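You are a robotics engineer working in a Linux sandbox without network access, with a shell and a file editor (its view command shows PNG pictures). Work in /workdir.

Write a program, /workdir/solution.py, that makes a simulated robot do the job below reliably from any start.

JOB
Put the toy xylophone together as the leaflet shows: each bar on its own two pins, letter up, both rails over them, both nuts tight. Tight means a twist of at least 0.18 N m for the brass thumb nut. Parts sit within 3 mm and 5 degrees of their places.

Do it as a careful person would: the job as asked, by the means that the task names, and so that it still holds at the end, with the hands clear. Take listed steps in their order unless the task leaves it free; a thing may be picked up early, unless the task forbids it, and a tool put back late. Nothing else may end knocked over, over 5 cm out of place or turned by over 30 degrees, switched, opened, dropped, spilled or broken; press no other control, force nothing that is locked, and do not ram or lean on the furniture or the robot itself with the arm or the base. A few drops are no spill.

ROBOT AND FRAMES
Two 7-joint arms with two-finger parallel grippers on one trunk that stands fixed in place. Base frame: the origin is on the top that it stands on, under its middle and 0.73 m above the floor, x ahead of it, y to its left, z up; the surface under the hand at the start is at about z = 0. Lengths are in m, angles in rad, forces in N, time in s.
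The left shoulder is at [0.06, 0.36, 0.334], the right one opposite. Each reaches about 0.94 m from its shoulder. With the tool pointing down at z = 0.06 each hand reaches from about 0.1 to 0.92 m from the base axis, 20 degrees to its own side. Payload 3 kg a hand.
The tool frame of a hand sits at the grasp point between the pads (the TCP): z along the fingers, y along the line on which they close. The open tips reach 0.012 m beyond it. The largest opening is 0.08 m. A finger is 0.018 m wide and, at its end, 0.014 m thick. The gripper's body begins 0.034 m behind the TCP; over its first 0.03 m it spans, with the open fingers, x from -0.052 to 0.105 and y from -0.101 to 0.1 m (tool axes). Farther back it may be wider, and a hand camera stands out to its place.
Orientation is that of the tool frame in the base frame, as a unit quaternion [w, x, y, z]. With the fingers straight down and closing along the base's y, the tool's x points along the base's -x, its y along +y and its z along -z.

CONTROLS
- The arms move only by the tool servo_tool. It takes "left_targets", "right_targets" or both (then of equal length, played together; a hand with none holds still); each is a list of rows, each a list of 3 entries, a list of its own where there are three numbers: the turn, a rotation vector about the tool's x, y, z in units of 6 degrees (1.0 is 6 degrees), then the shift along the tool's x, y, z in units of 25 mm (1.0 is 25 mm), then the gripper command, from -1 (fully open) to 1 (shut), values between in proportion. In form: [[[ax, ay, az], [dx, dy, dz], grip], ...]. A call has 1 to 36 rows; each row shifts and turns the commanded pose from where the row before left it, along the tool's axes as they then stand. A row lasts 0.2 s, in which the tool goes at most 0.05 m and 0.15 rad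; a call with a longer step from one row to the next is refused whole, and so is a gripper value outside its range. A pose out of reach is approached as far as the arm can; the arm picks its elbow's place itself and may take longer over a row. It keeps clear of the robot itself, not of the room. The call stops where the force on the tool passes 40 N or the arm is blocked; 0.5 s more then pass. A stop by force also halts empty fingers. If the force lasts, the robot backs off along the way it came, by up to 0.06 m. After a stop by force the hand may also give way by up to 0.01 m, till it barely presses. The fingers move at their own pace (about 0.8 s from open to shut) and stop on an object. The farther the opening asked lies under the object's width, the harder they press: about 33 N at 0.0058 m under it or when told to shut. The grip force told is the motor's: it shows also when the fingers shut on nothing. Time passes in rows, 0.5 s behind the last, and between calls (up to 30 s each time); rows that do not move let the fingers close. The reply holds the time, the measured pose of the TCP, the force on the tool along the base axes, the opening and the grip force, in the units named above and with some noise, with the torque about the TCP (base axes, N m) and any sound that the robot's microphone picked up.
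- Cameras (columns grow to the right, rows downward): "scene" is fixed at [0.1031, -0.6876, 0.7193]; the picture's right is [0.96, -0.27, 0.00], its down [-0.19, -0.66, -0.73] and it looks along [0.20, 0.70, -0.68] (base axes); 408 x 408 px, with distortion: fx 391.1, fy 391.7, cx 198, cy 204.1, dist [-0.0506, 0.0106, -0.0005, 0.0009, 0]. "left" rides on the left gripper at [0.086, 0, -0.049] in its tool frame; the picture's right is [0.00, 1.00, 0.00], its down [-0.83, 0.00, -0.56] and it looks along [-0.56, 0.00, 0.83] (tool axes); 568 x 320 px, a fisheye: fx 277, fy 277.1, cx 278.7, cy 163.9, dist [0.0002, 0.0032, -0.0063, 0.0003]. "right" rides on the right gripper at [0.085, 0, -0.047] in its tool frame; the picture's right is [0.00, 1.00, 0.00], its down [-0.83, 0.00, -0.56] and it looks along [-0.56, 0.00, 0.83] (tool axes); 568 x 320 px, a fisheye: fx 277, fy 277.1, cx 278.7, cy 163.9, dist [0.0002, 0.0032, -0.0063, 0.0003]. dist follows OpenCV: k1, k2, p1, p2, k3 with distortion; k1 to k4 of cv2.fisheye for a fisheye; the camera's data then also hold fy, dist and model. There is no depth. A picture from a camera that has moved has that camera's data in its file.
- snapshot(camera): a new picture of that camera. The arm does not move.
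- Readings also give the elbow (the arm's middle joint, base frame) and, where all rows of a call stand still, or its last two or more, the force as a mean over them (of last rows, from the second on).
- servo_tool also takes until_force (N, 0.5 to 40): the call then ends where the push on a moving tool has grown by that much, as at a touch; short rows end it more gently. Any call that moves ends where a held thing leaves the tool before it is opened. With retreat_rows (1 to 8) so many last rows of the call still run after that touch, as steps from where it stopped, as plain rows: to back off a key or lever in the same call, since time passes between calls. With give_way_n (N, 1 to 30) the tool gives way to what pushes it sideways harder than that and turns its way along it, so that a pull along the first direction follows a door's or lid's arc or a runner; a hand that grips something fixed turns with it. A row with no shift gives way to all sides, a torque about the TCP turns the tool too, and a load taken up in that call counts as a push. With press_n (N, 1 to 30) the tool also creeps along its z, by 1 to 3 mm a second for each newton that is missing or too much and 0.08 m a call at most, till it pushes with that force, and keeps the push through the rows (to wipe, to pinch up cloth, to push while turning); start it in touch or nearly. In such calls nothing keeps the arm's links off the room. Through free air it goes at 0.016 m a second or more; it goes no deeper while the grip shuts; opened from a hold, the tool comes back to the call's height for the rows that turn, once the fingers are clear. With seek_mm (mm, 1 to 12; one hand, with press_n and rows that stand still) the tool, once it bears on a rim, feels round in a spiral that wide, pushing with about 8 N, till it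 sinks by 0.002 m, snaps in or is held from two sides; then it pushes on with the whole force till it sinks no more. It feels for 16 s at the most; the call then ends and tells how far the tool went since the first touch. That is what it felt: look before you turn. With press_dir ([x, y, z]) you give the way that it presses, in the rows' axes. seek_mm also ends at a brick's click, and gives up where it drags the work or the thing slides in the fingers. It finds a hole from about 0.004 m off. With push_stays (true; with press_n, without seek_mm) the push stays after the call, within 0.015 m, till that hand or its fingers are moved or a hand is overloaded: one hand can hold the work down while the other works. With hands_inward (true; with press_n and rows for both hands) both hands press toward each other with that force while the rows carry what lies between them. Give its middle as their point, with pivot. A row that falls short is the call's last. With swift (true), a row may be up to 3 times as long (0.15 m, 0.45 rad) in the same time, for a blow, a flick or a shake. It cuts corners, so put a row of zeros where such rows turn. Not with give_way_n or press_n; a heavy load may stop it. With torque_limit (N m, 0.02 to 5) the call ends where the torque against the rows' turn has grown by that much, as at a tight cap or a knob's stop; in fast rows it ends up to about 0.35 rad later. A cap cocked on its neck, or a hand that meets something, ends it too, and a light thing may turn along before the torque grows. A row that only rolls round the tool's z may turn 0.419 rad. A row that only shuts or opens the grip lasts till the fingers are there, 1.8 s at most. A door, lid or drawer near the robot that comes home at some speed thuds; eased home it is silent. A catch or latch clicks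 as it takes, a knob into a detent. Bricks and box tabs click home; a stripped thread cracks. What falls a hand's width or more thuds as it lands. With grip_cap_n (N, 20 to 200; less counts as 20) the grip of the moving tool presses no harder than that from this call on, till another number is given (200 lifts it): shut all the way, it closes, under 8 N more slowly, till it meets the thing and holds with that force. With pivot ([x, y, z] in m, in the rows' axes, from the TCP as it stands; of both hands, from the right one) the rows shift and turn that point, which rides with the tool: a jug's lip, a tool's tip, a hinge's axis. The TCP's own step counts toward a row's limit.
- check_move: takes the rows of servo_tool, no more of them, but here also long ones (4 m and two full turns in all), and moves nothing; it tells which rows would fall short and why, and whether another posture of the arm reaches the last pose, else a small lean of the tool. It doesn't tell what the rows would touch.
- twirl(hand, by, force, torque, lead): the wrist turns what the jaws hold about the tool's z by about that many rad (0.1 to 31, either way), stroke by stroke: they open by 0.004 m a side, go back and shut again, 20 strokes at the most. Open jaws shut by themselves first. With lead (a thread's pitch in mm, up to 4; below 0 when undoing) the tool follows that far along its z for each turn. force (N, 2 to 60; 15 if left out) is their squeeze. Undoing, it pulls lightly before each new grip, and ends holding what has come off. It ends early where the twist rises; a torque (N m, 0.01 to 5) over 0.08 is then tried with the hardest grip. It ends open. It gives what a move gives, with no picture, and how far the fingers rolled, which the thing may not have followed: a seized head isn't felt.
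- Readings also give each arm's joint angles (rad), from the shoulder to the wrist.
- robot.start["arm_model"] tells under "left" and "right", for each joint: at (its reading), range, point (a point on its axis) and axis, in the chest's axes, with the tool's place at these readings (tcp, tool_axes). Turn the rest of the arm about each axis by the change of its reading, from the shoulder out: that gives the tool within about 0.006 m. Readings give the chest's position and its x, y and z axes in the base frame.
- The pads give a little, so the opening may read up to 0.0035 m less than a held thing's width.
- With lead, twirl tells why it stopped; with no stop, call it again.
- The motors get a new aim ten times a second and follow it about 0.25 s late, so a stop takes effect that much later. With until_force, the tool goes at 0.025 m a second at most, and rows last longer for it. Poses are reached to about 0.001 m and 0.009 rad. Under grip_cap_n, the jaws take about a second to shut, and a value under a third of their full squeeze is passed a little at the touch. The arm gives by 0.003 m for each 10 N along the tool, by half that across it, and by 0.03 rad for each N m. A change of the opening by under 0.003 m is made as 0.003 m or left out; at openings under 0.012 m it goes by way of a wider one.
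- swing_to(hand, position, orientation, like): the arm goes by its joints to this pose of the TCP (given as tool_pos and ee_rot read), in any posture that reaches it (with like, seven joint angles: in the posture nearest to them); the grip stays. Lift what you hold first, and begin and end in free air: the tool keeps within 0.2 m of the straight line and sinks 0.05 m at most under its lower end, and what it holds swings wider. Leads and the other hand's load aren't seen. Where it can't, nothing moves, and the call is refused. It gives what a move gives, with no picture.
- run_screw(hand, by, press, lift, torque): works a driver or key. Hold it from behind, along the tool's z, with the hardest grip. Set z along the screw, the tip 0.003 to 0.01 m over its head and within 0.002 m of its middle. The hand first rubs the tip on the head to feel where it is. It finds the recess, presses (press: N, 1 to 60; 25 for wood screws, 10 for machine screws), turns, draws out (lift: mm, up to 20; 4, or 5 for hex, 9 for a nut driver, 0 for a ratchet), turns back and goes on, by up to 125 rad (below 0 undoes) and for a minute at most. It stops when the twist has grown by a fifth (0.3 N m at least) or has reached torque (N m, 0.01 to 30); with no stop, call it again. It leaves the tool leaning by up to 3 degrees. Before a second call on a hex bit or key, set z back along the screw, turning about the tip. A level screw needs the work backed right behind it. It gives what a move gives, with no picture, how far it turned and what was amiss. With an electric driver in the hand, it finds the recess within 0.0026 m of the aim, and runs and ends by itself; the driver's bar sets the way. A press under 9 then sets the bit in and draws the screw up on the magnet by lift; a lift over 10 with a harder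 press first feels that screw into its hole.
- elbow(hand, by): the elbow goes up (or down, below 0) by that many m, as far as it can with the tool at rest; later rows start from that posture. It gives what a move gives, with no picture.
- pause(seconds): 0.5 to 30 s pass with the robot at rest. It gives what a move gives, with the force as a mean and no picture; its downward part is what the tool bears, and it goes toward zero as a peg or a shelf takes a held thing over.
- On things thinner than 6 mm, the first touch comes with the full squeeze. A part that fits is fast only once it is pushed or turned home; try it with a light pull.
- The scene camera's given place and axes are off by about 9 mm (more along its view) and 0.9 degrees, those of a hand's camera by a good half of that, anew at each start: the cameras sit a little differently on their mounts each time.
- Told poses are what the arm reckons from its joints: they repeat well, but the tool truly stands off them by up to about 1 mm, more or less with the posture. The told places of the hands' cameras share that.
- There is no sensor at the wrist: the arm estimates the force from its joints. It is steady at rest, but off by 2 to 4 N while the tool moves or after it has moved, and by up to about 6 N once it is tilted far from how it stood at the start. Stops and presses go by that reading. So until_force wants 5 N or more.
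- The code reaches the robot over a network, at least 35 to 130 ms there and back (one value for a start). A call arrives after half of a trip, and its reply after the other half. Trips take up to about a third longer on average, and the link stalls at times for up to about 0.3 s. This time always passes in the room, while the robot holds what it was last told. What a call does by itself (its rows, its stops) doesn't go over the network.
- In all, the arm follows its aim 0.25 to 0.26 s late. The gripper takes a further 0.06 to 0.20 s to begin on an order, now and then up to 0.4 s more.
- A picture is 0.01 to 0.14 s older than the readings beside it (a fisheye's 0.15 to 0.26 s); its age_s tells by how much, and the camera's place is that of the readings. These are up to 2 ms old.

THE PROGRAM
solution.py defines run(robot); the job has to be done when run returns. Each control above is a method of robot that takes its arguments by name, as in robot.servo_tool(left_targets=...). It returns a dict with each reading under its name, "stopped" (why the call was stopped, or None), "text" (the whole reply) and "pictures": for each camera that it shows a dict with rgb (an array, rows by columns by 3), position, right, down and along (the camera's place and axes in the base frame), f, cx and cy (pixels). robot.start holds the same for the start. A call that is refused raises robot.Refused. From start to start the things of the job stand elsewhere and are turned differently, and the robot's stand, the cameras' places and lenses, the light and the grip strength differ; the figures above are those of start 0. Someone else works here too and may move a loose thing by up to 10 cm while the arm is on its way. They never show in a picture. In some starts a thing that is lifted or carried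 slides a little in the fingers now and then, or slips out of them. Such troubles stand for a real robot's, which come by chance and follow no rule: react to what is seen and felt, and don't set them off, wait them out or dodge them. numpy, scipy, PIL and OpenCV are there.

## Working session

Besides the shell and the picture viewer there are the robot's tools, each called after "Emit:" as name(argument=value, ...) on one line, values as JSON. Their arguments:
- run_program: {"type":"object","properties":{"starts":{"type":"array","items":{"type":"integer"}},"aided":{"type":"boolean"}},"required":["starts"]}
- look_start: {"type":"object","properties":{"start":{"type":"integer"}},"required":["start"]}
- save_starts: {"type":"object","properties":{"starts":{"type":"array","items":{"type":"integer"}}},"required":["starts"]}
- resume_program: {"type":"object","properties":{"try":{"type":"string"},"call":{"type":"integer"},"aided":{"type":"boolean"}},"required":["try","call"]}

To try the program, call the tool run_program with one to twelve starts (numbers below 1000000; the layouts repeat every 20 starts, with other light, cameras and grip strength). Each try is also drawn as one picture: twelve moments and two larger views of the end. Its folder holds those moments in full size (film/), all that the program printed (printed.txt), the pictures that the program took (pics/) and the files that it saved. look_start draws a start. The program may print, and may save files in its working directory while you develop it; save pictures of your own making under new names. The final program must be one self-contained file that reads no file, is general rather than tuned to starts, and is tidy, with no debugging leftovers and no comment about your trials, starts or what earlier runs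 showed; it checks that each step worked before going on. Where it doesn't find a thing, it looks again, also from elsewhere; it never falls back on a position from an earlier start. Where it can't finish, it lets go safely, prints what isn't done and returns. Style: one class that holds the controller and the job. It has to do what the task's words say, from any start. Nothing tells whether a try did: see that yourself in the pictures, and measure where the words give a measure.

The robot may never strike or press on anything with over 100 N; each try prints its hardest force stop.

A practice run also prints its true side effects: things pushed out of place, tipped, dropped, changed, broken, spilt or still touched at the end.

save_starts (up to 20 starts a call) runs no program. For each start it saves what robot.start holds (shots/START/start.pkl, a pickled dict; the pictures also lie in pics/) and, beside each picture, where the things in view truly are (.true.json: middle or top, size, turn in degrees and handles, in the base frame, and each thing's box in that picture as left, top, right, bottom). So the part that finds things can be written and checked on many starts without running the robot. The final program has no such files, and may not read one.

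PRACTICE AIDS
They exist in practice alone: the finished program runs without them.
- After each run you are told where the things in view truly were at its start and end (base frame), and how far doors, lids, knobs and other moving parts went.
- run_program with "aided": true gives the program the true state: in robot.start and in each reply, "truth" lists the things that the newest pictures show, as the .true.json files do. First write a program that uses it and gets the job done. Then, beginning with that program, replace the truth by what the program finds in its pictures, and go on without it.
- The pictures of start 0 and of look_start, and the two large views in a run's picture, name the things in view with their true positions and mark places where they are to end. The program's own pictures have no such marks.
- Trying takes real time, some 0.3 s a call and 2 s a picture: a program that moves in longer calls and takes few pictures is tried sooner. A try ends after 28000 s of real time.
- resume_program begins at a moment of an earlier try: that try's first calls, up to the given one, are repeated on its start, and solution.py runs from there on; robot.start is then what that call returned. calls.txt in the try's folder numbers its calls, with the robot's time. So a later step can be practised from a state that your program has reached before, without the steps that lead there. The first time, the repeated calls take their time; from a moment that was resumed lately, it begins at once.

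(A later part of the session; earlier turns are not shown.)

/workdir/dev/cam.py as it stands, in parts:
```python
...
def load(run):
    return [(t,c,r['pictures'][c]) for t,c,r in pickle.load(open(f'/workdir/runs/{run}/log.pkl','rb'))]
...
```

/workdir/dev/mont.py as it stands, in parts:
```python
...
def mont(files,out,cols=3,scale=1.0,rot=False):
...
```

```bash
cd /workdir; cat dev/vis0.py dev/geo.py; cat dev/e5.py
```

```text
import numpy as np, cv2
from types import SimpleNamespace as Record
from scipy.spatial.transform import Rotation
UP=np.array([0,0,1.])
def turn(v): return Rotation.from_rotvec(v).as_matrix()
def unit(v): return v/(np.linalg.norm(v,axis=-1,keepdims=True)+1e-12)
def pixels(lens,v):
    r=np.hypot(v[...,0],v[...,1])+1e-12; th=np.arctan2(r,v[...,2]); k=lens['dist']; t2=th*th
    td=th*(1+t2*(k[0]+t2*(k[1]+t2*(k[2]+t2*k[3]))))/r
    return np.stack([lens['cx']+lens['f']*td*v[...,0],lens['cy']+lens['fy']*td*v[...,1]],-1)
def box(c,size,stuff,yaw=0.,rnd=0.,edges='all'):
    return Record(c=np.array(c,float),half=np.array(size,float)/2,R=turn([0,0,yaw]),stuff=stuff,rnd=rnd,edges=edges)
def rod(x,y,z0,z1,d,stuff): return box([x,y,(z0+z1)/2],[d,d,z1-z0],stuff,0,d/2,'rod')
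def outline(boxes,eye,gap=0.004):
    P,T,N,M=[],[],[],[]
    for k,b in enumerate(boxes):
        e=b.R.T@(eye-b.c)
        if b.edges=='rod':
            n=unit(np.cross(e,UP)); segs=[(np.zeros(3),2,s*n) for s in(-1,1)]
        else:
            segs=[]
            for a in range(3):
                i,j=(a+1)%3,(a+2)%3
                for si in(-1,1):
                    for sj in(-1,1):
                        m=np.zeros(3); m[i],m[j]=si,sj
                        if b.edges=='flat' and (m[2]<=0): continue
                        p=m*(b.half-b.rnd)
                        if b.edges!='flat' and (si*(e[i]-p[i])>0)==(sj*(e[j]-p[j])>0): continue
                        n=unit(np.cross(e-p,np.eye(3)[a])); 
                        segs.append((p,a,n*np.sign(n@(m*(1-UP) if b.edges=='flat' else m))))
        for p,a,n in segs:
            L=b.half[a]-(0.002 if b.edges=='rod' else 0.0015+b.rnd)
            if L<=0: continue
            cnt=int(np.ceil(2*L/(gap if L>0.04 else gap/2)+0.137))
            t=np.eye(3)[a]; pts=p+b.rnd*n+np.linspace(-L,L,cnt)[:,None]*t
            P.append(pts@b.R.T+b.c); T.append(np.tile(b.R@t,(cnt,1))); N.append(np.tile(b.R@n,(cnt,1))); M+= [k]*cnt
    return np.vstack(P),np.vstack(T),np.vstack(N),np.array(M)
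def hits(eye,pts,C,R,H):
    """ray parameter at which the ray eye->pts enters each box (inf if it misses)"""
    o=np.einsum('bji,bj->bi',R,eye-C)[:,None]; d=(pts-eye)@R
    d=np.where(np.abs(d)<1e-9,1e-9,d)
    t1,t2=(-H[:,None]-o)/d,(H[:,None]-o)/d
    a,b=np.minimum(t1,t2).max(2),np.maximum(t1,t2).min(2)
    return np.where((a<b)&(b>0),a,np.inf)
def fingers(o):
    return [b for s in(-1,1) for b in (box([0,s*(o/2+0.009),0.001],[0.024,0.022,0.028],'x'),box([0,s*(o/2+0.02),-0.025],[0.03,0.04,0.04],'x'))]
import sys,glob,pickle; sys.path.insert(0,'/workdir/dev')
from vis0 import *; from base import quat_R; from mont import mont
from scipy.optimize import least_squares
np.set_printoptions(precision=2,suppress=True,linewidth=200)
G0=dict(y0=34.8,slope=58,bl=312,bw=18,bz0=12,bz1=26,fl=270,fw=12,fz=27.5,cx0=-129,cx1=129,cw=30,cl0=160,cl1=120,rnd=1.0,px=147,pd=14,pind=4,sd=10,p1=20.5,p2=53.5,p3=86.5,p4=119.5,dd=7,td=5)
def frame(g):
    g={k:v/1000 for k,v in g.items()}; B=[]
    for s in(-1,1):
        y=lambda x:s*(g['y0']-g['slope']*x); a=-s*np.arctan(g['slope'])
        B.append(box([0,y(0),(g['bz0']+g['bz1'])/2],[g['bl'],g['bw'],g['bz1']-g['bz0']],'wood',a,g['rnd']))
        B.append(box([0,y(0),(g['fz']+g['bz1'])/2],[g['fl'],g['fw'],g['fz']-g['bz1']],'felt',a,0,'flat'))
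        for e in(-1,1):
            B.append(rod(e*g['px'],y(e*g['px']),g['bz1'],0.045,g['pd'],'wood'))
            B.append(rod(e*g['px'],y(e*g['px']),0.045,0.053,g['dd'],'wood'))
            for k in('p1','p2','p3','p4'): B.append(rod(e*g[k],y(e*g[k]),g['fz'],0.040,g['pind'],'steel'))
        B.append(rod(0,y(0),g['fz'],0.045,g['sd'],'steel')); B.append(rod(0,y(0),0.046,0.068,g['td'],'steel'))
    B.append(box([g['cx0'],0,g['bz0']/2],[g['cw'],g['cl0'],g['bz0']],'wood',0,g['rnd']))
    B.append(box([g['cx1'],0,g['bz0']/2],[g['cw'],g['cl1'],g['bz0']],'wood',0,g['rnd']))
    return B
def cam(sh,cal,jit):
    R=sh.R@turn((cal[3:]+jit[3:])/1000); return sh.c+sh.R@(cal[:3]+jit[:3])/1000,R
shots=[]; runs={}
def add(run,pose,tags):
    L=pickle.load(open(f'/workdir/runs/{run}/log.pkl','rb'))
    key=run.split('_')[1]; runs[key]=pose
    for t,c,r in L:
        if t in tags:
            p=r['pictures'][c]; R=Rotation.from_matrix(np.stack([p['right'],p['down'],p['along']],1)).as_matrix()
            Rt=R@np.array([[0,-.827,-.562],[1,0,0],[0,-.562,.827]]).T
            shots.append(Record(p=p,rgb=p['rgb'].astype(np.float32),c=np.array(p['position']),R=R,run=key,cam=key+c,Rt=Rt,pt=p['position']-Rt@[0.086,0,-0.049],state=r.get('state'),hand=c))
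add('003_start0',[266,20,6.],['frame']); add('005_start0',[266,20,6.],['frame'])
for s in(1,5,6,7,11,15):
    T=[t for t in pickle.load(open(f'/workdir/runs/006_start{s}/log.pkl','rb'))[0][2]['truth'] if 'frame' in t['name']][0]
    add(f'006_start{s}',[T['centre'][0]*1000,T['centre'][1]*1000,T['yaw']],['cal'])
truth={k:list(v) for k,v in runs.items()}
cals={s.cam:np.zeros(6) for s in shots}; jit=[np.zeros(6) for s in shots]; g=dict(G0)
def pts(sh,g,pose,cal,j,eye0=None):
    c,R=cam(sh,cal,j); Rf=turn([0,0,np.radians(pose[2])]); pf=np.array([pose[0],pose[1],0])/1000
    e=Rf.T@(c-pf); P,T,N,M=outline(frame(g),e if eye0 is None else eye0)
    return (P@Rf.T+pf-c)@R,T@Rf.T@R,N@Rf.T@R,M,e,P,N
def measure(sh,g,pose,cal,j,K):
    V,T,N,M,e,P,Nl=pts(sh,g,pose,cal,j); B=frame(g); st=np.array([B[m].stuff for m in M])
    u=pixels(sh.p,V); t=unit(pixels(sh.p,V+1e-4*T)-u); n=t[:,::-1]*[1,-1]; n*=np.sign(np.sum(n*(pixels(sh.p,V+1e-4*N)-u),1))[:,None]
    C=np.array([b.c for b in B]);RR=np.array([b.R for b in B]);H=np.array([b.half-(0.15*b.rnd*(1-UP) if b.edges=='rod' else 0) for b in B]); bs=np.array([b.stuff for b in B])
    ok=np.ones(len(P),bool); behind=None
    for off in(-0.001,0.001):
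        h=hits(e,P+off*Nl,C,RR,H); h[M,np.arange(len(M))]=np.inf; ok&=h.min(0)>0.999
    behind=np.where(np.isfinite(h.min(0)),bs[h.argmin(0)],'mat'); ok&=behind!=st
    F=fingers(0.08); W=V@sh.R.T+sh.c
    ok&=hits(sh.Rt.T@(sh.c-sh.pt),(W-sh.pt)@sh.Rt,np.array([b.c for b in F]),np.array([b.R for b in F]),np.array([b.half for b in F])).min(0)>1
    ok&=(u[:,0]>4)&(u[:,0]<563)&(u[:,1]>4)&(u[:,1]<315)&(np.hypot(u[:,0]-279,u[:,1]-164)<285)
    s=np.arange(-K-3,K+4)
    xy=(u[:,None,None]+s[None,:,None,None]*n[:,None,None]+np.array([-1,0,1])[None,None,:,None]*t[:,None,None]).astype(np.float32)
    c=cv2.remap(sh.rgb,xy[...,0].reshape(len(u),-1),xy[...,1].reshape(len(u),-1),cv2.INTER_CUBIC).reshape(len(u),len(s),3,3).mean(2)
    gr=np.linalg.norm(c[:,2:]-c[:,:-2],axis=2); L=np.log(np.maximum(c,0)+8); dl=L[:,1:-5]-L[:,5:-1]
    w=np.where((st=='wood')[:,None],np.where((behind=='felt')[:,None],dl[...,0]-dl[...,2],dl[...,0]-dl[...,1])/0.3,np.where((st=='felt')[:,None],np.where((behind=='mat')[:,None],dl[...,0]/0.5,(dl[...,2]-dl[...,0])/0.3),np.where((behind=='felt')[:,None],-dl.mean(2)/0.3,np.where((behind=='wood')[:,None],(dl[...,2]-dl[...,0])/0.3,(dl[...,0]-dl[...,1])/0.3))))
    a,b,d=gr[:,1:-3],gr[:,2:-2],gr[:,3:-1]
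    sc=((b>=a)&(b>d))*np.clip(w,0,1)*b/(b+20)*np.exp(-0.5*(s[3:-3]/(0.6*K))**2)
    i=sc.argmax(1); r=np.arange(len(i)); off=s[3:-3][i]+0.5*(a-d)[r,i]/np.minimum((a-2*b+d)[r,i],-1e-6)
    ok&=sc[r,i]>0.15
    return Record(ok=ok,tgt=u+off[:,None]*n,n=n,w=sc[r,i],e=e,u=u,off=off,st=st)
if __name__=='__main__':
  for it,(K,freeg) in enumerate([(14,0),(12,0),(10,0),(8,0),(6,1),(6,1),(4,1),(4,1),(3,1),(2,1),(2,1)]):
    keys=[k for k in g if freeg and k not in()]; ck=list(cals); rk=list(runs)
    n=len(keys)+6*len(ck)+3*len(rk)+6*len(shots); Hm=np.zeros((n,n)); bv=np.zeros(n); allr=[]
    for si,sh in enumerate(shots):
        m=measure(sh,g,runs[sh.run],cals[sh.cam],jit[si],K); sh.m=m
        def res(g,pose,cal,j): 
            V=pts(sh,g,pose,cal,j,m.e)[0]; return np.sum((pixels(sh.p,V)-m.tgt)*m.n,1)[m.ok]
        a=[g,np.array(runs[sh.run],float),cals[sh.cam],jit[si]]; r0=res(*a); J=[];idx=[]
        for ki,k in enumerate(keys): J.append((res({**g,k:g[k]+1e-5},*a[1:])-r0)/1e-5); idx.append(ki)
        for k in range(6): J.append((res(g,a[1],a[2]+1e-5*np.eye(6)[k],a[3])-r0)/1e-5); idx.append(len(keys)+6*ck.index(sh.cam)+k)
        for k in range(6): J.append(J[len(keys)+k]); idx.append(len(keys)+6*len(ck)+3*len(rk)+6*si+k)
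        for k in range(3): J.append((res(g,a[1]+1e-5*np.eye(3)[k],a[2],a[3])-r0)/1e-5); idx.append(len(keys)+6*len(ck)+3*rk.index(sh.run)+k)
        J=np.array(J).T; w=m.w[m.ok]/(1+(r0/(0.25*K))**2)/4
        Hm[np.ix_(idx,idx)]+=J.T@(w[:,None]*J); bv[idx]+=J.T@(w*r0); allr.append(r0)
    x=np.r_[[g[k]-G0[k] for k in keys],np.concatenate([cals[k] for k in ck]),np.concatenate([np.array(runs[k])-truth[k] for k in rk]),np.concatenate(jit)]
    sg=np.r_[[3.]*len(keys),np.tile([4,4,4,8,8,8],len(ck)),np.tile([.5,.5,.5],len(rk)),np.tile([.4,.4,.4,1.5,1.5,1.5],len(shots))]
    dx=-np.linalg.solve(Hm+np.diag(1/sg**2),bv+x/sg**2); i=0
    for k in keys: g[k]+=dx[i]; i+=1
    for k in ck: cals[k]=cals[k]+dx[i:i+6]; i+=6
    for k in rk: runs[k]=np.array(runs[k])+dx[i:i+3]; i+=3
    for k in range(len(shots)): jit[k]=jit[k]+dx[i:i+6]; i+=6
    r=np.concatenate(allr); print(it,K,len(r),np.median(np.abs(r)).round(2),flush=True)
  print({k:round(float(v),2) for k,v in g.items()})
  for k in cals: print(k,cals[k])
  for k in runs: print(k,runs[k]-truth[k])
  print('jitter',np.std(jit,0))
  pickle.dump((g,cals,runs,jit),open('/tmp/geo.pkl','wb'))
  ims=[]
  for si in(4,6,12,14):
    sh=shots[si]; im=cv2.resize(sh.p['rgb'][...,::-1],None,fx=2.8,fy=2.8,interpolation=cv2.INTER_CUBIC)
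    for u,o in zip(sh.m.u,sh.m.ok): cv2.circle(im,tuple(((u+.5)*2.8-.5).round().astype(int)),1,(0,255,0) if o else (0,0,255),-1)
    ims.append(im[(330 if si!=14 else 100):][:560 if si!=14 else 560])
  mont(ims[:2]+ims[3:],'/tmp/a.png',1,1)
def run(robot):
    b=B(robot); out=open('out.txt','w')
    np.set_printoptions(precision=2,suppress=True,linewidth=200)
    import builtins; globals()['print']=lambda *a,**k: builtins.print(*a,file=out,flush=True)
    b.move('left',[0.42,0.35,0.3],down())
    h='right'
    p=np.array([0.33,-0.04,0.12]); R=down(90)
    b.move(h,[0.4,-0.1,0.2],R)
    x,y,z,w=Rot.from_matrix(R).as_quat()
    b.last=robot.swing_to(hand=h,position=list(p),orientation=[w,x,y,z])
    def rep(tag,cam=True):
        pp,RR=b.pose(h); s=f'{tag:22s} err {(pp-p)*1000} {np.degrees(Rot.from_matrix(RR@R.T).as_rotvec())}'
        if cam:
            c=robot.snapshot(camera=h)['pictures'][h]; Rc=np.stack([c['right'],c['down'],c['along']],1)@np.array([[0,-.8269,-.5623],[1,0,0],[0,-.5623,.8269]]).T
            s+=f"  cam {(c['position']-Rc@[0.0862,0,-0.0489]-p)*1000} {np.degrees(Rot.from_matrix(Rc@R.T).as_rotvec())}"
        print(s,b.last[h+'_wrist_force'],b.last['time'])
    rep('swing'); b.last=robot.pause(seconds=0.5); rep('pause'); b.last=robot.pause(seconds=2); rep('pause')
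    def step(d,a=0,n=1):
        nonlocal p,R
        d=np.array(d)/1000; p=p+d
        b.last=robot.servo_tool(right_targets=[[[0,0,-a/6/n],list(R.T@d/0.025/n),-1]]*n); R=Rz(np.radians(a))@R
        rep(f'{d*1000} {a}')
    for k in range(3): step([0,0,0])
    for k in range(4): step([0.5,0,0])
    for k in range(4): step([-0.5,0,0])
    for k in range(3): step([0,0.3,0])
    for k in range(3): step([0,0,0],0.2)
    for k in range(3): step([0,0,0],-0.2)
    for k in range(4): step([0,0,-5],0,2)
    for k in range(2): step([0,0,20],0,2)
    print(robot.check_move(right_targets=b.rows(h,[0.104,-0.041,0.09],down(90),-1))['text'])
    r=b.move(h,[0.19,-0.041,0.1],down(90)); b.snap('scene')
    r=b.move(h,[0.104,-0.041,0.1],down(90),until_force=7); print(r['text'][-600:]); b.snap('scene'); b.snap('right')
    r=b.move(h,[0.104,-0.041,0.065],down(90),until_force=7); b.snap('right')
    r=b.move(h,[0.104,-0.041,0.1],down(90),until_force=7)
    r=b.move(h,[0.07,-0.01,0.1],down(90),until_force=7); print(r['text'][-600:]); b.snap('right')
    b.move('left',[0.2,0.2,0.2],down(-120,-10)); b.snap('left')
    b.save()
```

View /workdir/start0/pics/000_scene.png

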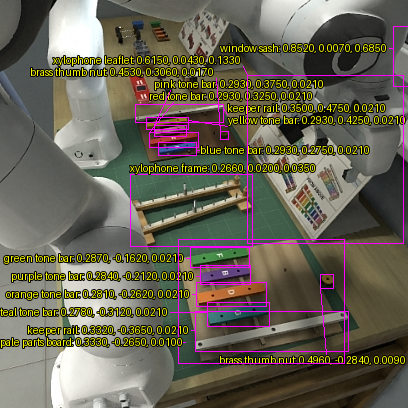

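```bash
cd /workdir; cat dev/e4.py; cat dev/mont.py; python3 - <<'E'
import pickle,numpy as np
L=pickle.load(open('runs/006_start5/log.pkl','rb'))
print([(t,c) for t,c,r in L])
for t in L[0][2]['truth']: print(t)
print(L[0][2].keys())
print({k:v for k,v in L[1][2]['pictures'][L[1][1]].items() if k!='rgb'})
print(L[1][2].keys())
E
ls runs/006_start5/pics; cat runs/006_start5/printed.txt | tail -30
```

```text
def run(robot):
    b=B(robot); out=open('out.txt','w')
    import builtins; globals()['print']=lambda *a,**k: builtins.print(*a,file=out,flush=True)
    def mv(h,p,R,**k):
        r=b.move(h,p,R,still=1,**k); print('   q',r[h+'_joint angles'],[ (k,v) for k,v in r.items() if 'reach' in k])
    def snap(h,tag):
        r=b.snap(h,tag); r['state']={k:v for k,v in b.last.items() if k.startswith(h)}
    def view(h,at,yaw,pitch,dist,tag):
        R=down(yaw,pitch); al=R@np.array([-0.562,0,0.827])
        # aim a little above the picture's middle
        al=R@np.array([-np.sin(0.5),0,np.cos(0.5)])
        mv(h,np.array(at)-al*dist-R@CAM,R); snap(h,tag)
    b.log.append(('truth','scene',robot.start))
    F=[t for t in robot.start['truth'] if t['name']=='xylophone frame']
    F=F[0]['centre'] if F else [0.3,0,0.035]
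    mv('left',[0.42,0.25,0.32],down())
    mv('right',[0.42,-0.3,0.3],down())
    for h,sg in(('left',1),('right',-1)):
        mv(h,[0.40,sg*0.28,0.24],down(0,22)); snap(h,'survey')
        for yaw in (0,-sg*80,-sg*160):
            view(h,F,yaw,18,0.21,'cal')
        mv(h,[0.38,sg*0.15,0.22],down(-sg*80,0))
        mv(h,[0.42,sg*0.32,0.2],down(0,0)); snap(h,'board')
        mv(h,[0.42,sg*0.38,0.26],down(0,0))
    b.save()
import sys,cv2,numpy as np
def mont(files,out,cols=3,scale=1.0,rot=False):
    ims=[]
    for f in files:
        im=cv2.imread(f) if isinstance(f,str) else f
        if rot: im=im[::-1,::-1].copy()
        im=cv2.resize(im,None,fx=scale,fy=scale,interpolation=cv2.INTER_CUBIC if scale>1 else cv2.INTER_AREA)
        if isinstance(f,str): cv2.putText(im,f.split('/')[-1],(4,14),0,0.45,(0,255,255),1)
        ims.append(im)
    H=max(i.shape[0] for i in ims);W=max(i.shape[1] for i in ims)
    ims=[cv2.copyMakeBorder(i,0,H-i.shape[0],0,W-i.shape[1],0) for i in ims]
    while len(ims)%cols: ims.append(np.zeros_like(ims[0]))
    cv2.imwrite(out,np.vstack([np.hstack(ims[i:i+cols]) for i in range(0,len(ims),cols)]))
if __name__=='__main__':
    mont(sys.argv[5:],sys.argv[1],int(sys.argv[2]),float(sys.argv[3]),sys.argv[4]=='1')
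[('truth', 'scene'), ('survey', 'left'), ('cal', 'left'), ('cal', 'left'), ('cal', 'left'), ('board', 'left'), ('survey', 'right'), ('cal', 'right'), ('cal', 'right'), ('cal', 'right'), ('board', 'right')]
{'name': 'xylophone frame', 'centre': [0.296, 0.012, 0.035], 'size': [0.313, 0.16, 0.069], 'yaw': -94.0, 'tilt': 0, 'foot_top_z': [0.0, 0.069]}
{'name': 'blue tone bar', 'centre': [0.292, 0.225, 0.021], 'size': [0.024, 0.115, 0.009], 'yaw': -90.0, 'tilt': 0, 'foot_top_z': [0.016, 0.025]}
{'name': 'red tone bar', 'centre': [0.292, 0.275, 0.021], 'size': [0.024, 0.151, 0.009], 'yaw': -90.0, 'tilt': 0, 'foot_top_z': [0.016, 0.025]}
{'name': 'pink tone bar', 'centre': [0.292, 0.325, 0.021], 'size': [0.024, 0.101, 0.009], 'yaw': -90.0, 'tilt': 0, 'foot_top_z': [0.016, 0.025]}
{'name': 'yellow tone bar', 'centre': [0.292, 0.375, 0.021], 'size': [0.024, 0.137, 0.009], 'yaw': -90.0, 'tilt': 0, 'foot_top_z': [0.016, 0.025]}
{'name': 'keeper rail', 'centre': [0.35, 0.425, 0.021], 'size': [0.31, 0.016, 0.009], 'yaw': 0.0, 'tilt': 0, 'foot_top_z': [0.016, 0.025]}
{'name': 'green tone bar', 'centre': [0.293, -0.204, 0.021], 'size': [0.024, 0.13, 0.009], 'yaw': -90.0, 'tilt': 0, 'foot_top_z': [0.016, 0.025]}
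{'name': 'purple tone bar', 'centre': [0.293, -0.254, 0.021], 'size': [0.024, 0.108, 0.009], 'yaw': -90.0, 'tilt': 0, 'foot_top_z': [0.016, 0.025]}
{'name': 'orange tone bar', 'centre': [0.293, -0.304, 0.021], 'size': [0.024, 0.144, 0.009], 'yaw': -90.0, 'tilt': 0, 'foot_top_z': [0.016, 0.025]}
{'name': 'teal tone bar', 'centre': [0.293, -0.354, 0.021], 'size': [0.024, 0.122, 0.009], 'yaw': -90.0, 'tilt': 0, 'foot_top_z': [0.016, 0.025]}
{'name': 'keeper rail', 'centre': [0.35, -0.404, 0.021], 'size': [0.31, 0.016, 0.009], 'yaw': 0.0, 'tilt': 0, 'foot_top_z': [0.016, 0.025]}
{'name': 'brass thumb nut', 'centre': [0.5, 0.326, 0.011], 'size': [0.026, 0.026, 0.018], 'yaw': 80.0, 'tilt': 44, 'foot_top_z': [-0.007, 0.028]}
{'name': 'brass thumb nut', 'centre': [0.409, -0.346, 0.017], 'size': [0.026, 0.026, 0.018], 'yaw': -140.0, 'tilt': 0, 'foot_top_z': [0.008, 0.026]}
{'name': 'xylophone leaflet', 'centre': [0.602, 0.01, 0.133], 'size': [0.42, 0.193, 0.265], 'yaw': -90.0, 'tilt': 0, 'foot_top_z': [0.0, 0.265]}
{'name': 'pale parts board', 'centre': [0.345, -0.304, 0.01], 'size': [0.25, 0.29, 0.019], 'yaw': -90.0, 'tilt': 0, 'foot_top_z': [0.0, 0.019]}
{'name': 'window handle', 'centre': [0.779, 0.107, 0.644], 'handles': [[0.771, 0.106, 0.605]], 'moves': 'turns', 'axis': [-1.0, 0.0, 0.0], 'pivot': [0.813, 0.106, 0.685], 'now': 0.0, 'shut_open': [0.0, 90.0]}
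dict_keys(['stopped', 'text', 'time', 'left_tool_pos', 'left_ee_rot', 'left_wrist_force', 'left_wrist_torque', 'left_opening', 'left_grasp_force', 'left_joint angles', 'left_elbow', 'right_tool_pos', 'right_ee_rot', 'right_wrist_force', 'right_wrist_torque', 'right_opening', 'right_grasp_force', 'right_joint angles', 'right_elbow', 'chest position', 'chest axes', 'head pan, tilt', 'truth', 'pictures', 'arm_model'])
{'position': array([0.3389, 0.2802, 0.3183]), 'right': array([ 0.    ,  1.    , -0.0027]), 'down': array([9.771e-01, 6.000e-04, 2.129e-01]), 'along': array([ 0.2129, -0.0027, -0.9771]), 'f': 277.0, 'cx': 278.7, 'cy': 163.9, 'fy': 277.1, 'dist': array([ 0.0002,  0.0032, -0.0063,  0.0003]), 'model': 'fisheye', 'age_s': 0.174}
dict_keys(['stopped', 'text', 'taken', 'truth', 'pictures', 'state'])
000_left.json
000_left.png
000_right.json
000_right.png
000_scene.json
000_scene.png
004_left.json
004_left.png
007_left.json
007_left.png
009_left.json
009_left.png
012_left.json
012_left.png
016_left.json
016_left.png
019_right.json
019_right.png
022_right.json
022_right.png
024_right.json
024_right.png
027_right.json
027_right.png
031_right.json
031_right.png
```

```bash
cd /workdir; python3 dev/mont.py /tmp/a.png 3 1.0 1 runs/006_start5/pics/{004,007,009,012,016}_left.png runs/006_start5/pics/{019,022,024,027,031}_right.png runs/006_start15/pics/004_left.png runs/006_start7/pics/004_left.png; python3 - <<'E'
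import pickle,numpy as np,json
for s in range(20):
    T=json.load(open(f'/workdir/shots/{s}/pics/000_scene.true.json'))
    T=T if isinstance(T,list) else T.get('things',T)
    o=[]
    for t in T:
        n=t['name']
        if any(k in n for k in('frame','nut','leaflet','rail','board')):
            o.append(f"{n.split()[-1][:4]}{t['centre']}y{t.get('yaw'):.0f}"+(f"t{t['tilt']}" if t.get('tilt') else ''))
    print(s,' '.join(o).replace(', ',',').replace('0.','.'))
E
```

```text
0 fram[.266,.02,.035]y6 rail[.35,.475,.021]y0 rail[.332,-.365,.021]y-4 nut[.453,.306,.017]y60 nut[.496,-.284,.009]y113 leaf[.615,.043,.133]y-89 boar[.333,-.265,.01]y-94
1 fram[.264,.009,.035]y-88 rail[.3,.425,.021]y0 rail[.291,-.393,.021]y1 nut[.405,.32,.017]y151 nut[.348,-.301,.017]y15 leaf[.573,-.001,.133]y-91 boar[.284,-.294,.01]y-89
2 fram[.283,.027,.035]y-90 rail[.35,.425,.021]y0 rail[.35,-.405,.021]y0 nut[.474,.254,.017]y-116 nut[.409,-.36,.017]y-148 leaf[.615,.045,.133]y-88 boar[.345,-.305,.01]y-90
3 fram[.308,.008,.035]y-104 rail[.35,.425,.021]y0 rail[.334,-.411,.021]y-1 nut[.438,.335,.017]y-107 nut[.399,-.287,.017]y-62 leaf[.603,-.061,.133]y-91 boar[.33,-.311,.01]y-91
4 fram[.352,.027,.035]y-90 rail[.35,.425,.021]y0 rail[.331,-.398,.021]y-2 nut[.451,.298,.017]y137 nut[.402,-.236,.017]y137 leaf[.608,-.048,.133]y-88 boar[.33,-.297,.01]y-92 boar[.345,.325,.01]y-90
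5 fram[.296,.012,.035]y-94 rail[.35,.425,.021]y0 rail[.35,-.404,.021]y0 nut[.5,.326,.011]y80t44 nut[.409,-.346,.017]y-140 leaf[.602,.01,.133]y-90 boar[.345,-.304,.01]y-90
6 fram[.356,.013,.035]y100 rail[.35,.425,.021]y0 rail[.332,-.407,.021]y-1 nut[.5,.259,.011]y-23t46 nut[.464,-.287,.017]y-32 leaf[.604,.015,.133]y-90 boar[.328,-.307,.01]y-91 boar[.345,.325,.01]y-90
7 fram[.273,.063,.035]y-85 rail[.35,.475,.021]y0 rail[.345,-.366,.021]y3 nut[.507,.328,.013]y95t90 nut[.408,-.321,.017]y78 leaf[.614,.052,.133]y-89
8 fram[.275,.002,.035]y-93 rail[.35,.425,.021]y0 rail[.345,-.423,.021]y-1 nut[.479,.311,.017]y-45 nut[.504,-.244,.011]y160t45 leaf[.604,.001,.133]y-90 boar[.343,-.323,.01]y-91
9 fram[.28,.009,.035]y-91 rail[.35,.425,.021]y0 rail[.346,-.417,.021]y2 nut[.467,.365,.017]y66 nut[.381,-.272,.017]y-64 leaf[.615,.034,.133]y-88 boar[.339,-.318,.01]y-88 boar[.345,.325,.01]y-90
10 fram[.357,.009,.035]y-91 rail[.35,.425,.021]y0 rail[.335,-.401,.021]y-4 nut[.483,.383,.017]y-84 nut[.433,-.221,.017]y62 leaf[.624,.021,.133]y-89 boar[.338,-.301,.01]y-94 boar[.345,.325,.01]y-90
11 fram[.224,-.041,.035]y180 rail[.35,.425,.021]y0 rail[.334,-.392,.021]y-3 nut[.468,.261,.017]y-152 nut[.423,-.195,.017]y121 leaf[.608,.008,.133]y-91 boar[.334,-.292,.01]y-93
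12 fram[.26,-.039,.035]y-89 rail[.299,.36,.021]y0 rail[.279,-.451,.021]y-3 nut[.431,.303,.017]y146 nut[.373,-.25,.017]y-151 leaf[.556,-.038,.133]y-89 boar[.28,-.351,.01]y-93
13 fram[.353,.013,.035]y-81 rail[.35,.425,.021]y0 rail[.337,-.401,.021]y-2 nut[.458,.322,.017]y-9 nut[.499,-.228,.009]y56 leaf[.61,.034,.133]y-91 boar[.335,-.301,.01]y-92
14 fram[.32,-.016,.035]y97 rail[.35,.425,.021]y0 rail[.352,-.424,.021]y0 nut[.4,.238,.017]y-138 nut[.442,-.342,.017]y-177 leaf[.62,.006,.133]y-90 boar[.347,-.324,.01]y-90
15 fram[.325,.026,.035]y8 rail[.35,.425,.021]y0 rail[.342,-.403,.021]y1 nut[.474,.182,.013]y-4t90 nut[.405,-.188,.017]y-100 leaf[.611,.034,.133]y-89 boar[.336,-.303,.01]y-89
16 fram[.295,.009,.035]y-170 rail[.35,.425,.021]y0 rail[.344,-.427,.021]y0 nut[.483,.279,.017]y41 nut[.432,-.254,.017]y108 leaf[.62,-.006,.133]y-90 boar[.339,-.327,.01]y-90
17 fram[.372,.008,.035]y75 rail[.35,.425,.021]y0 rail[.35,-.405,.021]y0 nut[.48,.356,.017]y-101 nut[.473,-.301,.017]y100 leaf[.621,-.012,.133]y-88 boar[.345,-.305,.01]y-90 boar[.345,.325,.01]y-90
18 fram[.289,.011,.035]y-78 rail[.35,.425,.021]y0 rail[.349,-.416,.021]y1 nut[.47,.211,.017]y90 nut[.435,-.34,.017]y-166 leaf[.618,-.025,.133]y-92 boar[.343,-.316,.01]y-89
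19 fram[.283,.006,.035]y-88 rail[.35,.425,.021]y0 rail[.337,-.407,.021]y1 nut[.419,.359,.017]y-17 nut[.458,-.214,.017]y-36 leaf[.617,-.013,.133]y-88 boar[.345,.325,.01]y-90 boar[.33,-.307,.01]y-89[ WARN:0@0.061] global loadsave.cpp:275 findDecoder imread_('runs/006_start15/pics/004_left.png'): can't open/read file: check file path/integrity
Traceback (most recent call last):
  File "/workdir/dev/mont.py", line 15, in <module>
    mont(sys.argv[5:],sys.argv[1],int(sys.argv[2]),float(sys.argv[3]),sys.argv[4]=='1')
    ~~~~^^^^^^^^^^^^^^^^^^^^^^^^^^^^^^^^^^^^^^^^^^^^^^^^^^^^^^^^^^^^^^^^^^^^^^^^^^^^^^^
  File "/workdir/dev/mont.py", line 6, in mont
    if rot: im=im[::-1,::-1].copy()
               ~~^^^^^^^^^^^
TypeError: 'NoneType' object is not subscriptable
```

View /tmp/a.png

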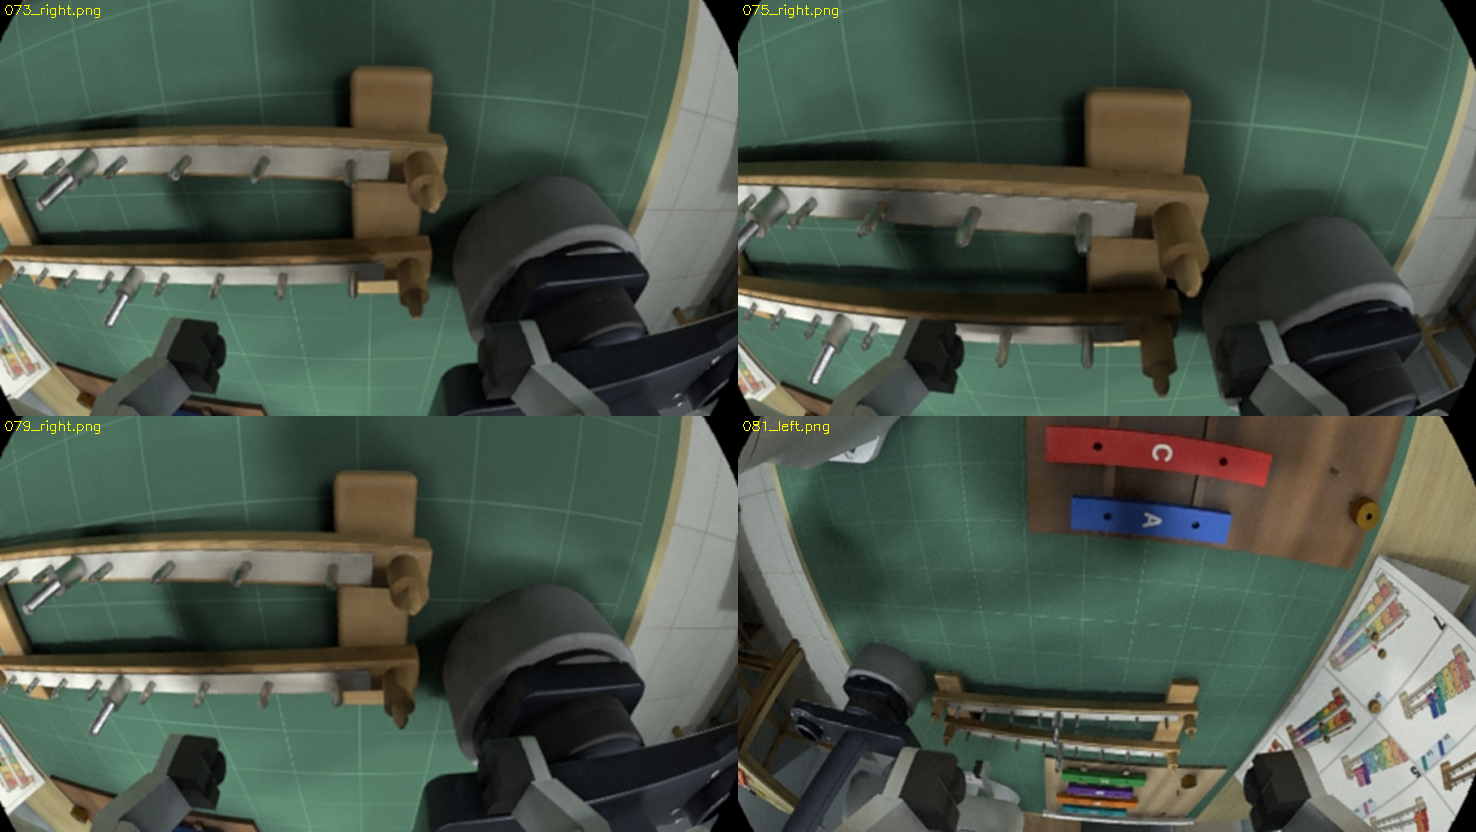

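```bash
cd /workdir; python3 dev/mont.py /tmp/a.png 3 1.0 1 $(ls runs/006_start5/pics/*_left.png | tail -5) $(ls runs/006_start5/pics/*_right.png | tail -5) $(ls runs/006_start15/pics/*_left.png | sed -n 2p) $(ls runs/006_start7/pics/*_left.png | sed -n 2p)
```

```text
(no output)
```

View /tmp/a.png

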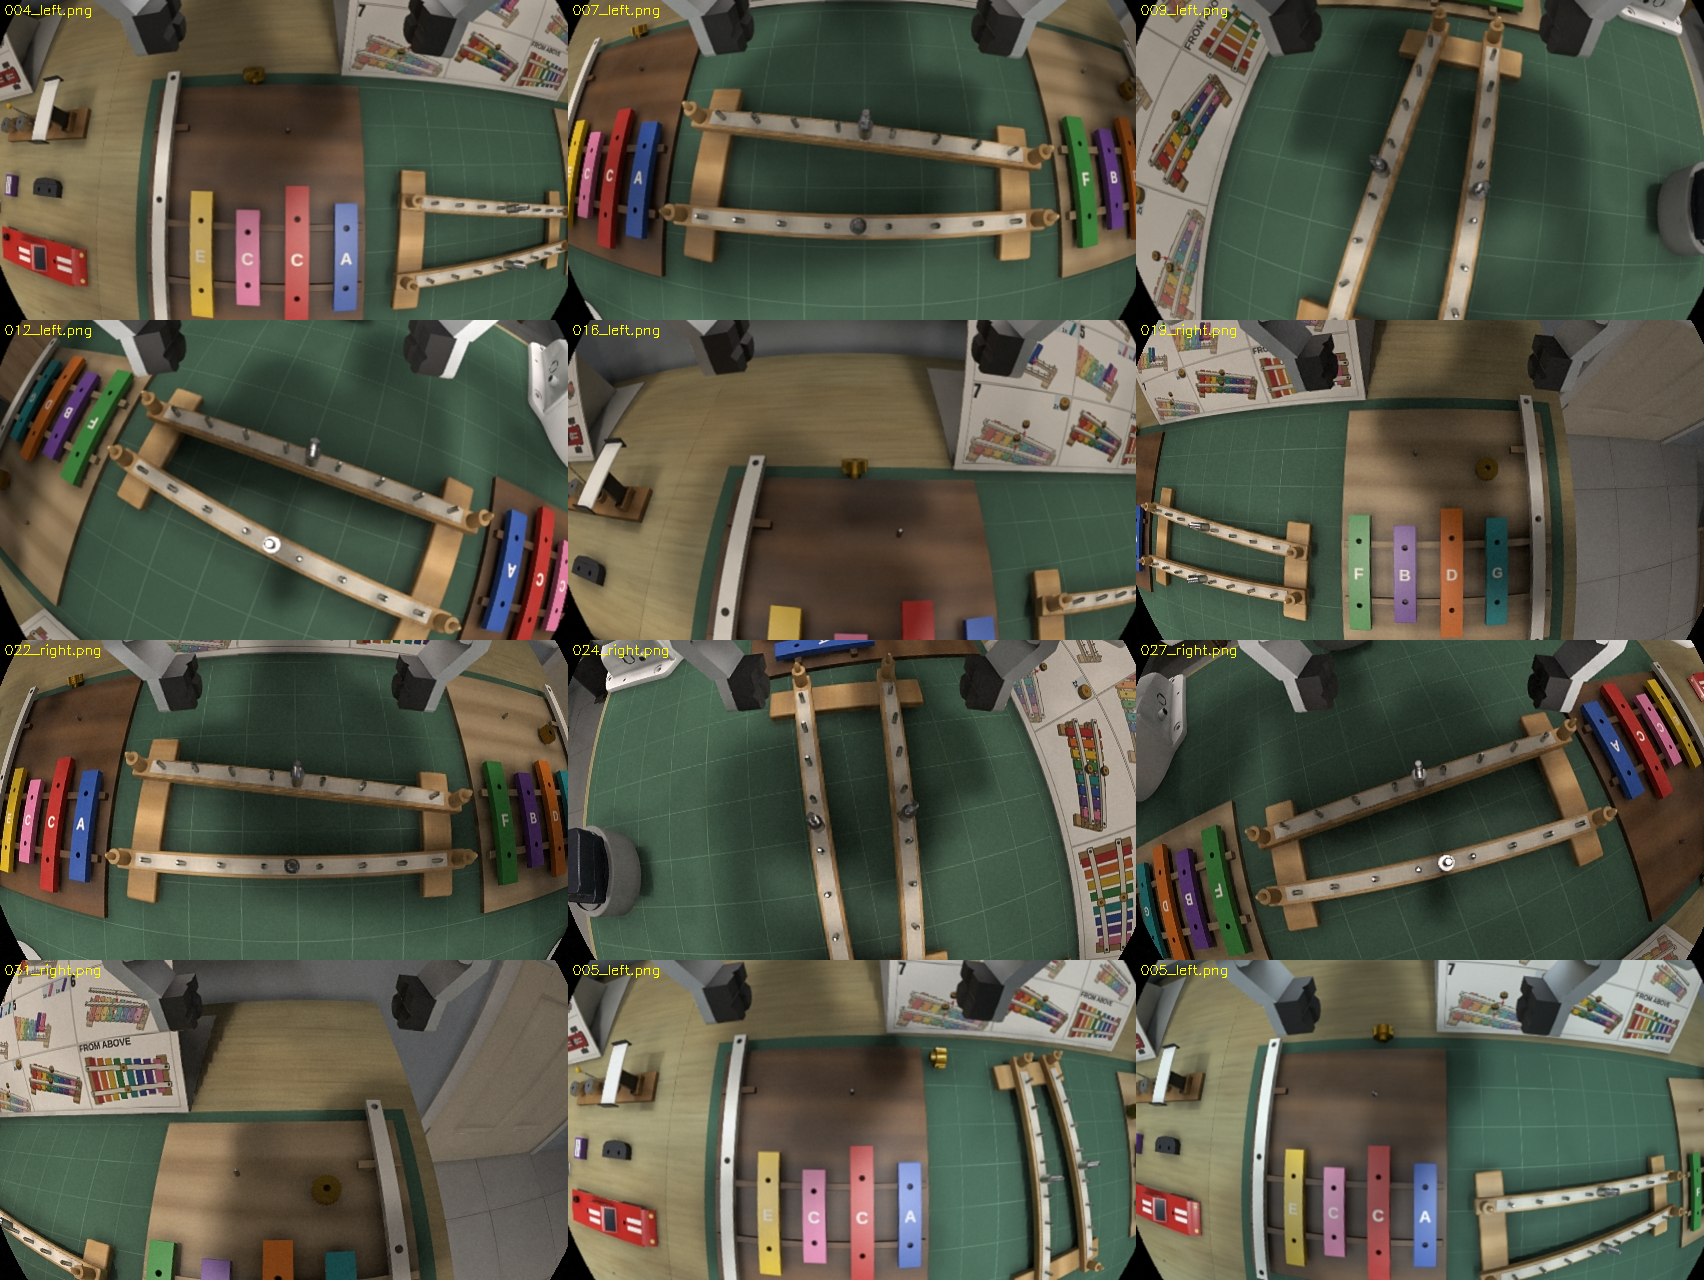

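```bash
cd /workdir; python3 - <<'E'
import sys; sys.path.insert(0,'dev')
from cam import *; from mont import mont
for r in('003_start0','004_start0','005_start0','002_start7'):
    try: print(r,[(i,t,c[0]) for i,(t,c,p) in enumerate(load(r))])
    except Exception as e: print(r,e)
L=load('005_start0')
ims=[p['rgb'][...,::-1].copy() for t,c,p in L if t in('bars','rail','nut','parts')]
mont(ims[:9],'/tmp/a.png',3,1.0)
E
```

```text
003_start0 [(0, '', 'r'), (1, 'leaf', 'l'), (2, 'leaf', 'l'), (3, 'leaf', 'l'), (4, 'leaf', 'l'), (5, 'leaf', 'l'), (6, 'leaf', 'l'), (7, 'leaf', 'l'), (8, 'leaf', 'l'), (9, 'leaf', 'l'), (10, 'frame', 'l'), (11, 'frame', 'l'), (12, 'frame', 'l'), (13, 'frame', 'l'), (14, 'frame', 'l'), (15, 'frame', 'l'), (16, 'frame', 'l'), (17, 'parts', 'r'), (18, 'parts', 'r'), (19, 'parts', 'r'), (20, 'parts', 'r'), (21, 'parts', 'l'), (22, 'parts', 'l')]
004_start0 [(0, '', 'r'), (1, '', 's'), (2, '', 'r'), (3, '', 's'), (4, '', 'r'), (5, '', 's')]
005_start0 [(0, 'nut', 'r'), (1, 'nut', 'r'), (2, 'nut', 'r'), (3, 'rail', 'r'), (4, 'rail', 'r'), (5, 'rail', 'r'), (6, 'bars', 'r'), (7, '', 's'), (8, 'bars', 'r'), (9, 'bars', 'r'), (10, 'bars', 'r'), (11, '', 's'), (12, 'bars', 'r'), (13, 'bars', 'r'), (14, 'bars', 'r'), (15, 'frame', 'r'), (16, 'frame', 'r'), (17, 'frame', 'r'), (18, 'frame', 'r'), (19, 'frame', 'r'), (20, 'frame', 'r'), (21, 'frame', 'r'), (22, 'frame', 'r'), (23, 'frame', 'r'), (24, 'frame', 'r'), (25, 'frame', 'r'), (26, 'frame', 'r'), (27, 'frame', 'r'), (28, 'frame', 'r')]
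002_start7 [Errno 2] No such file or directory: '/workdir/runs/002_start7/log.pkl'
```

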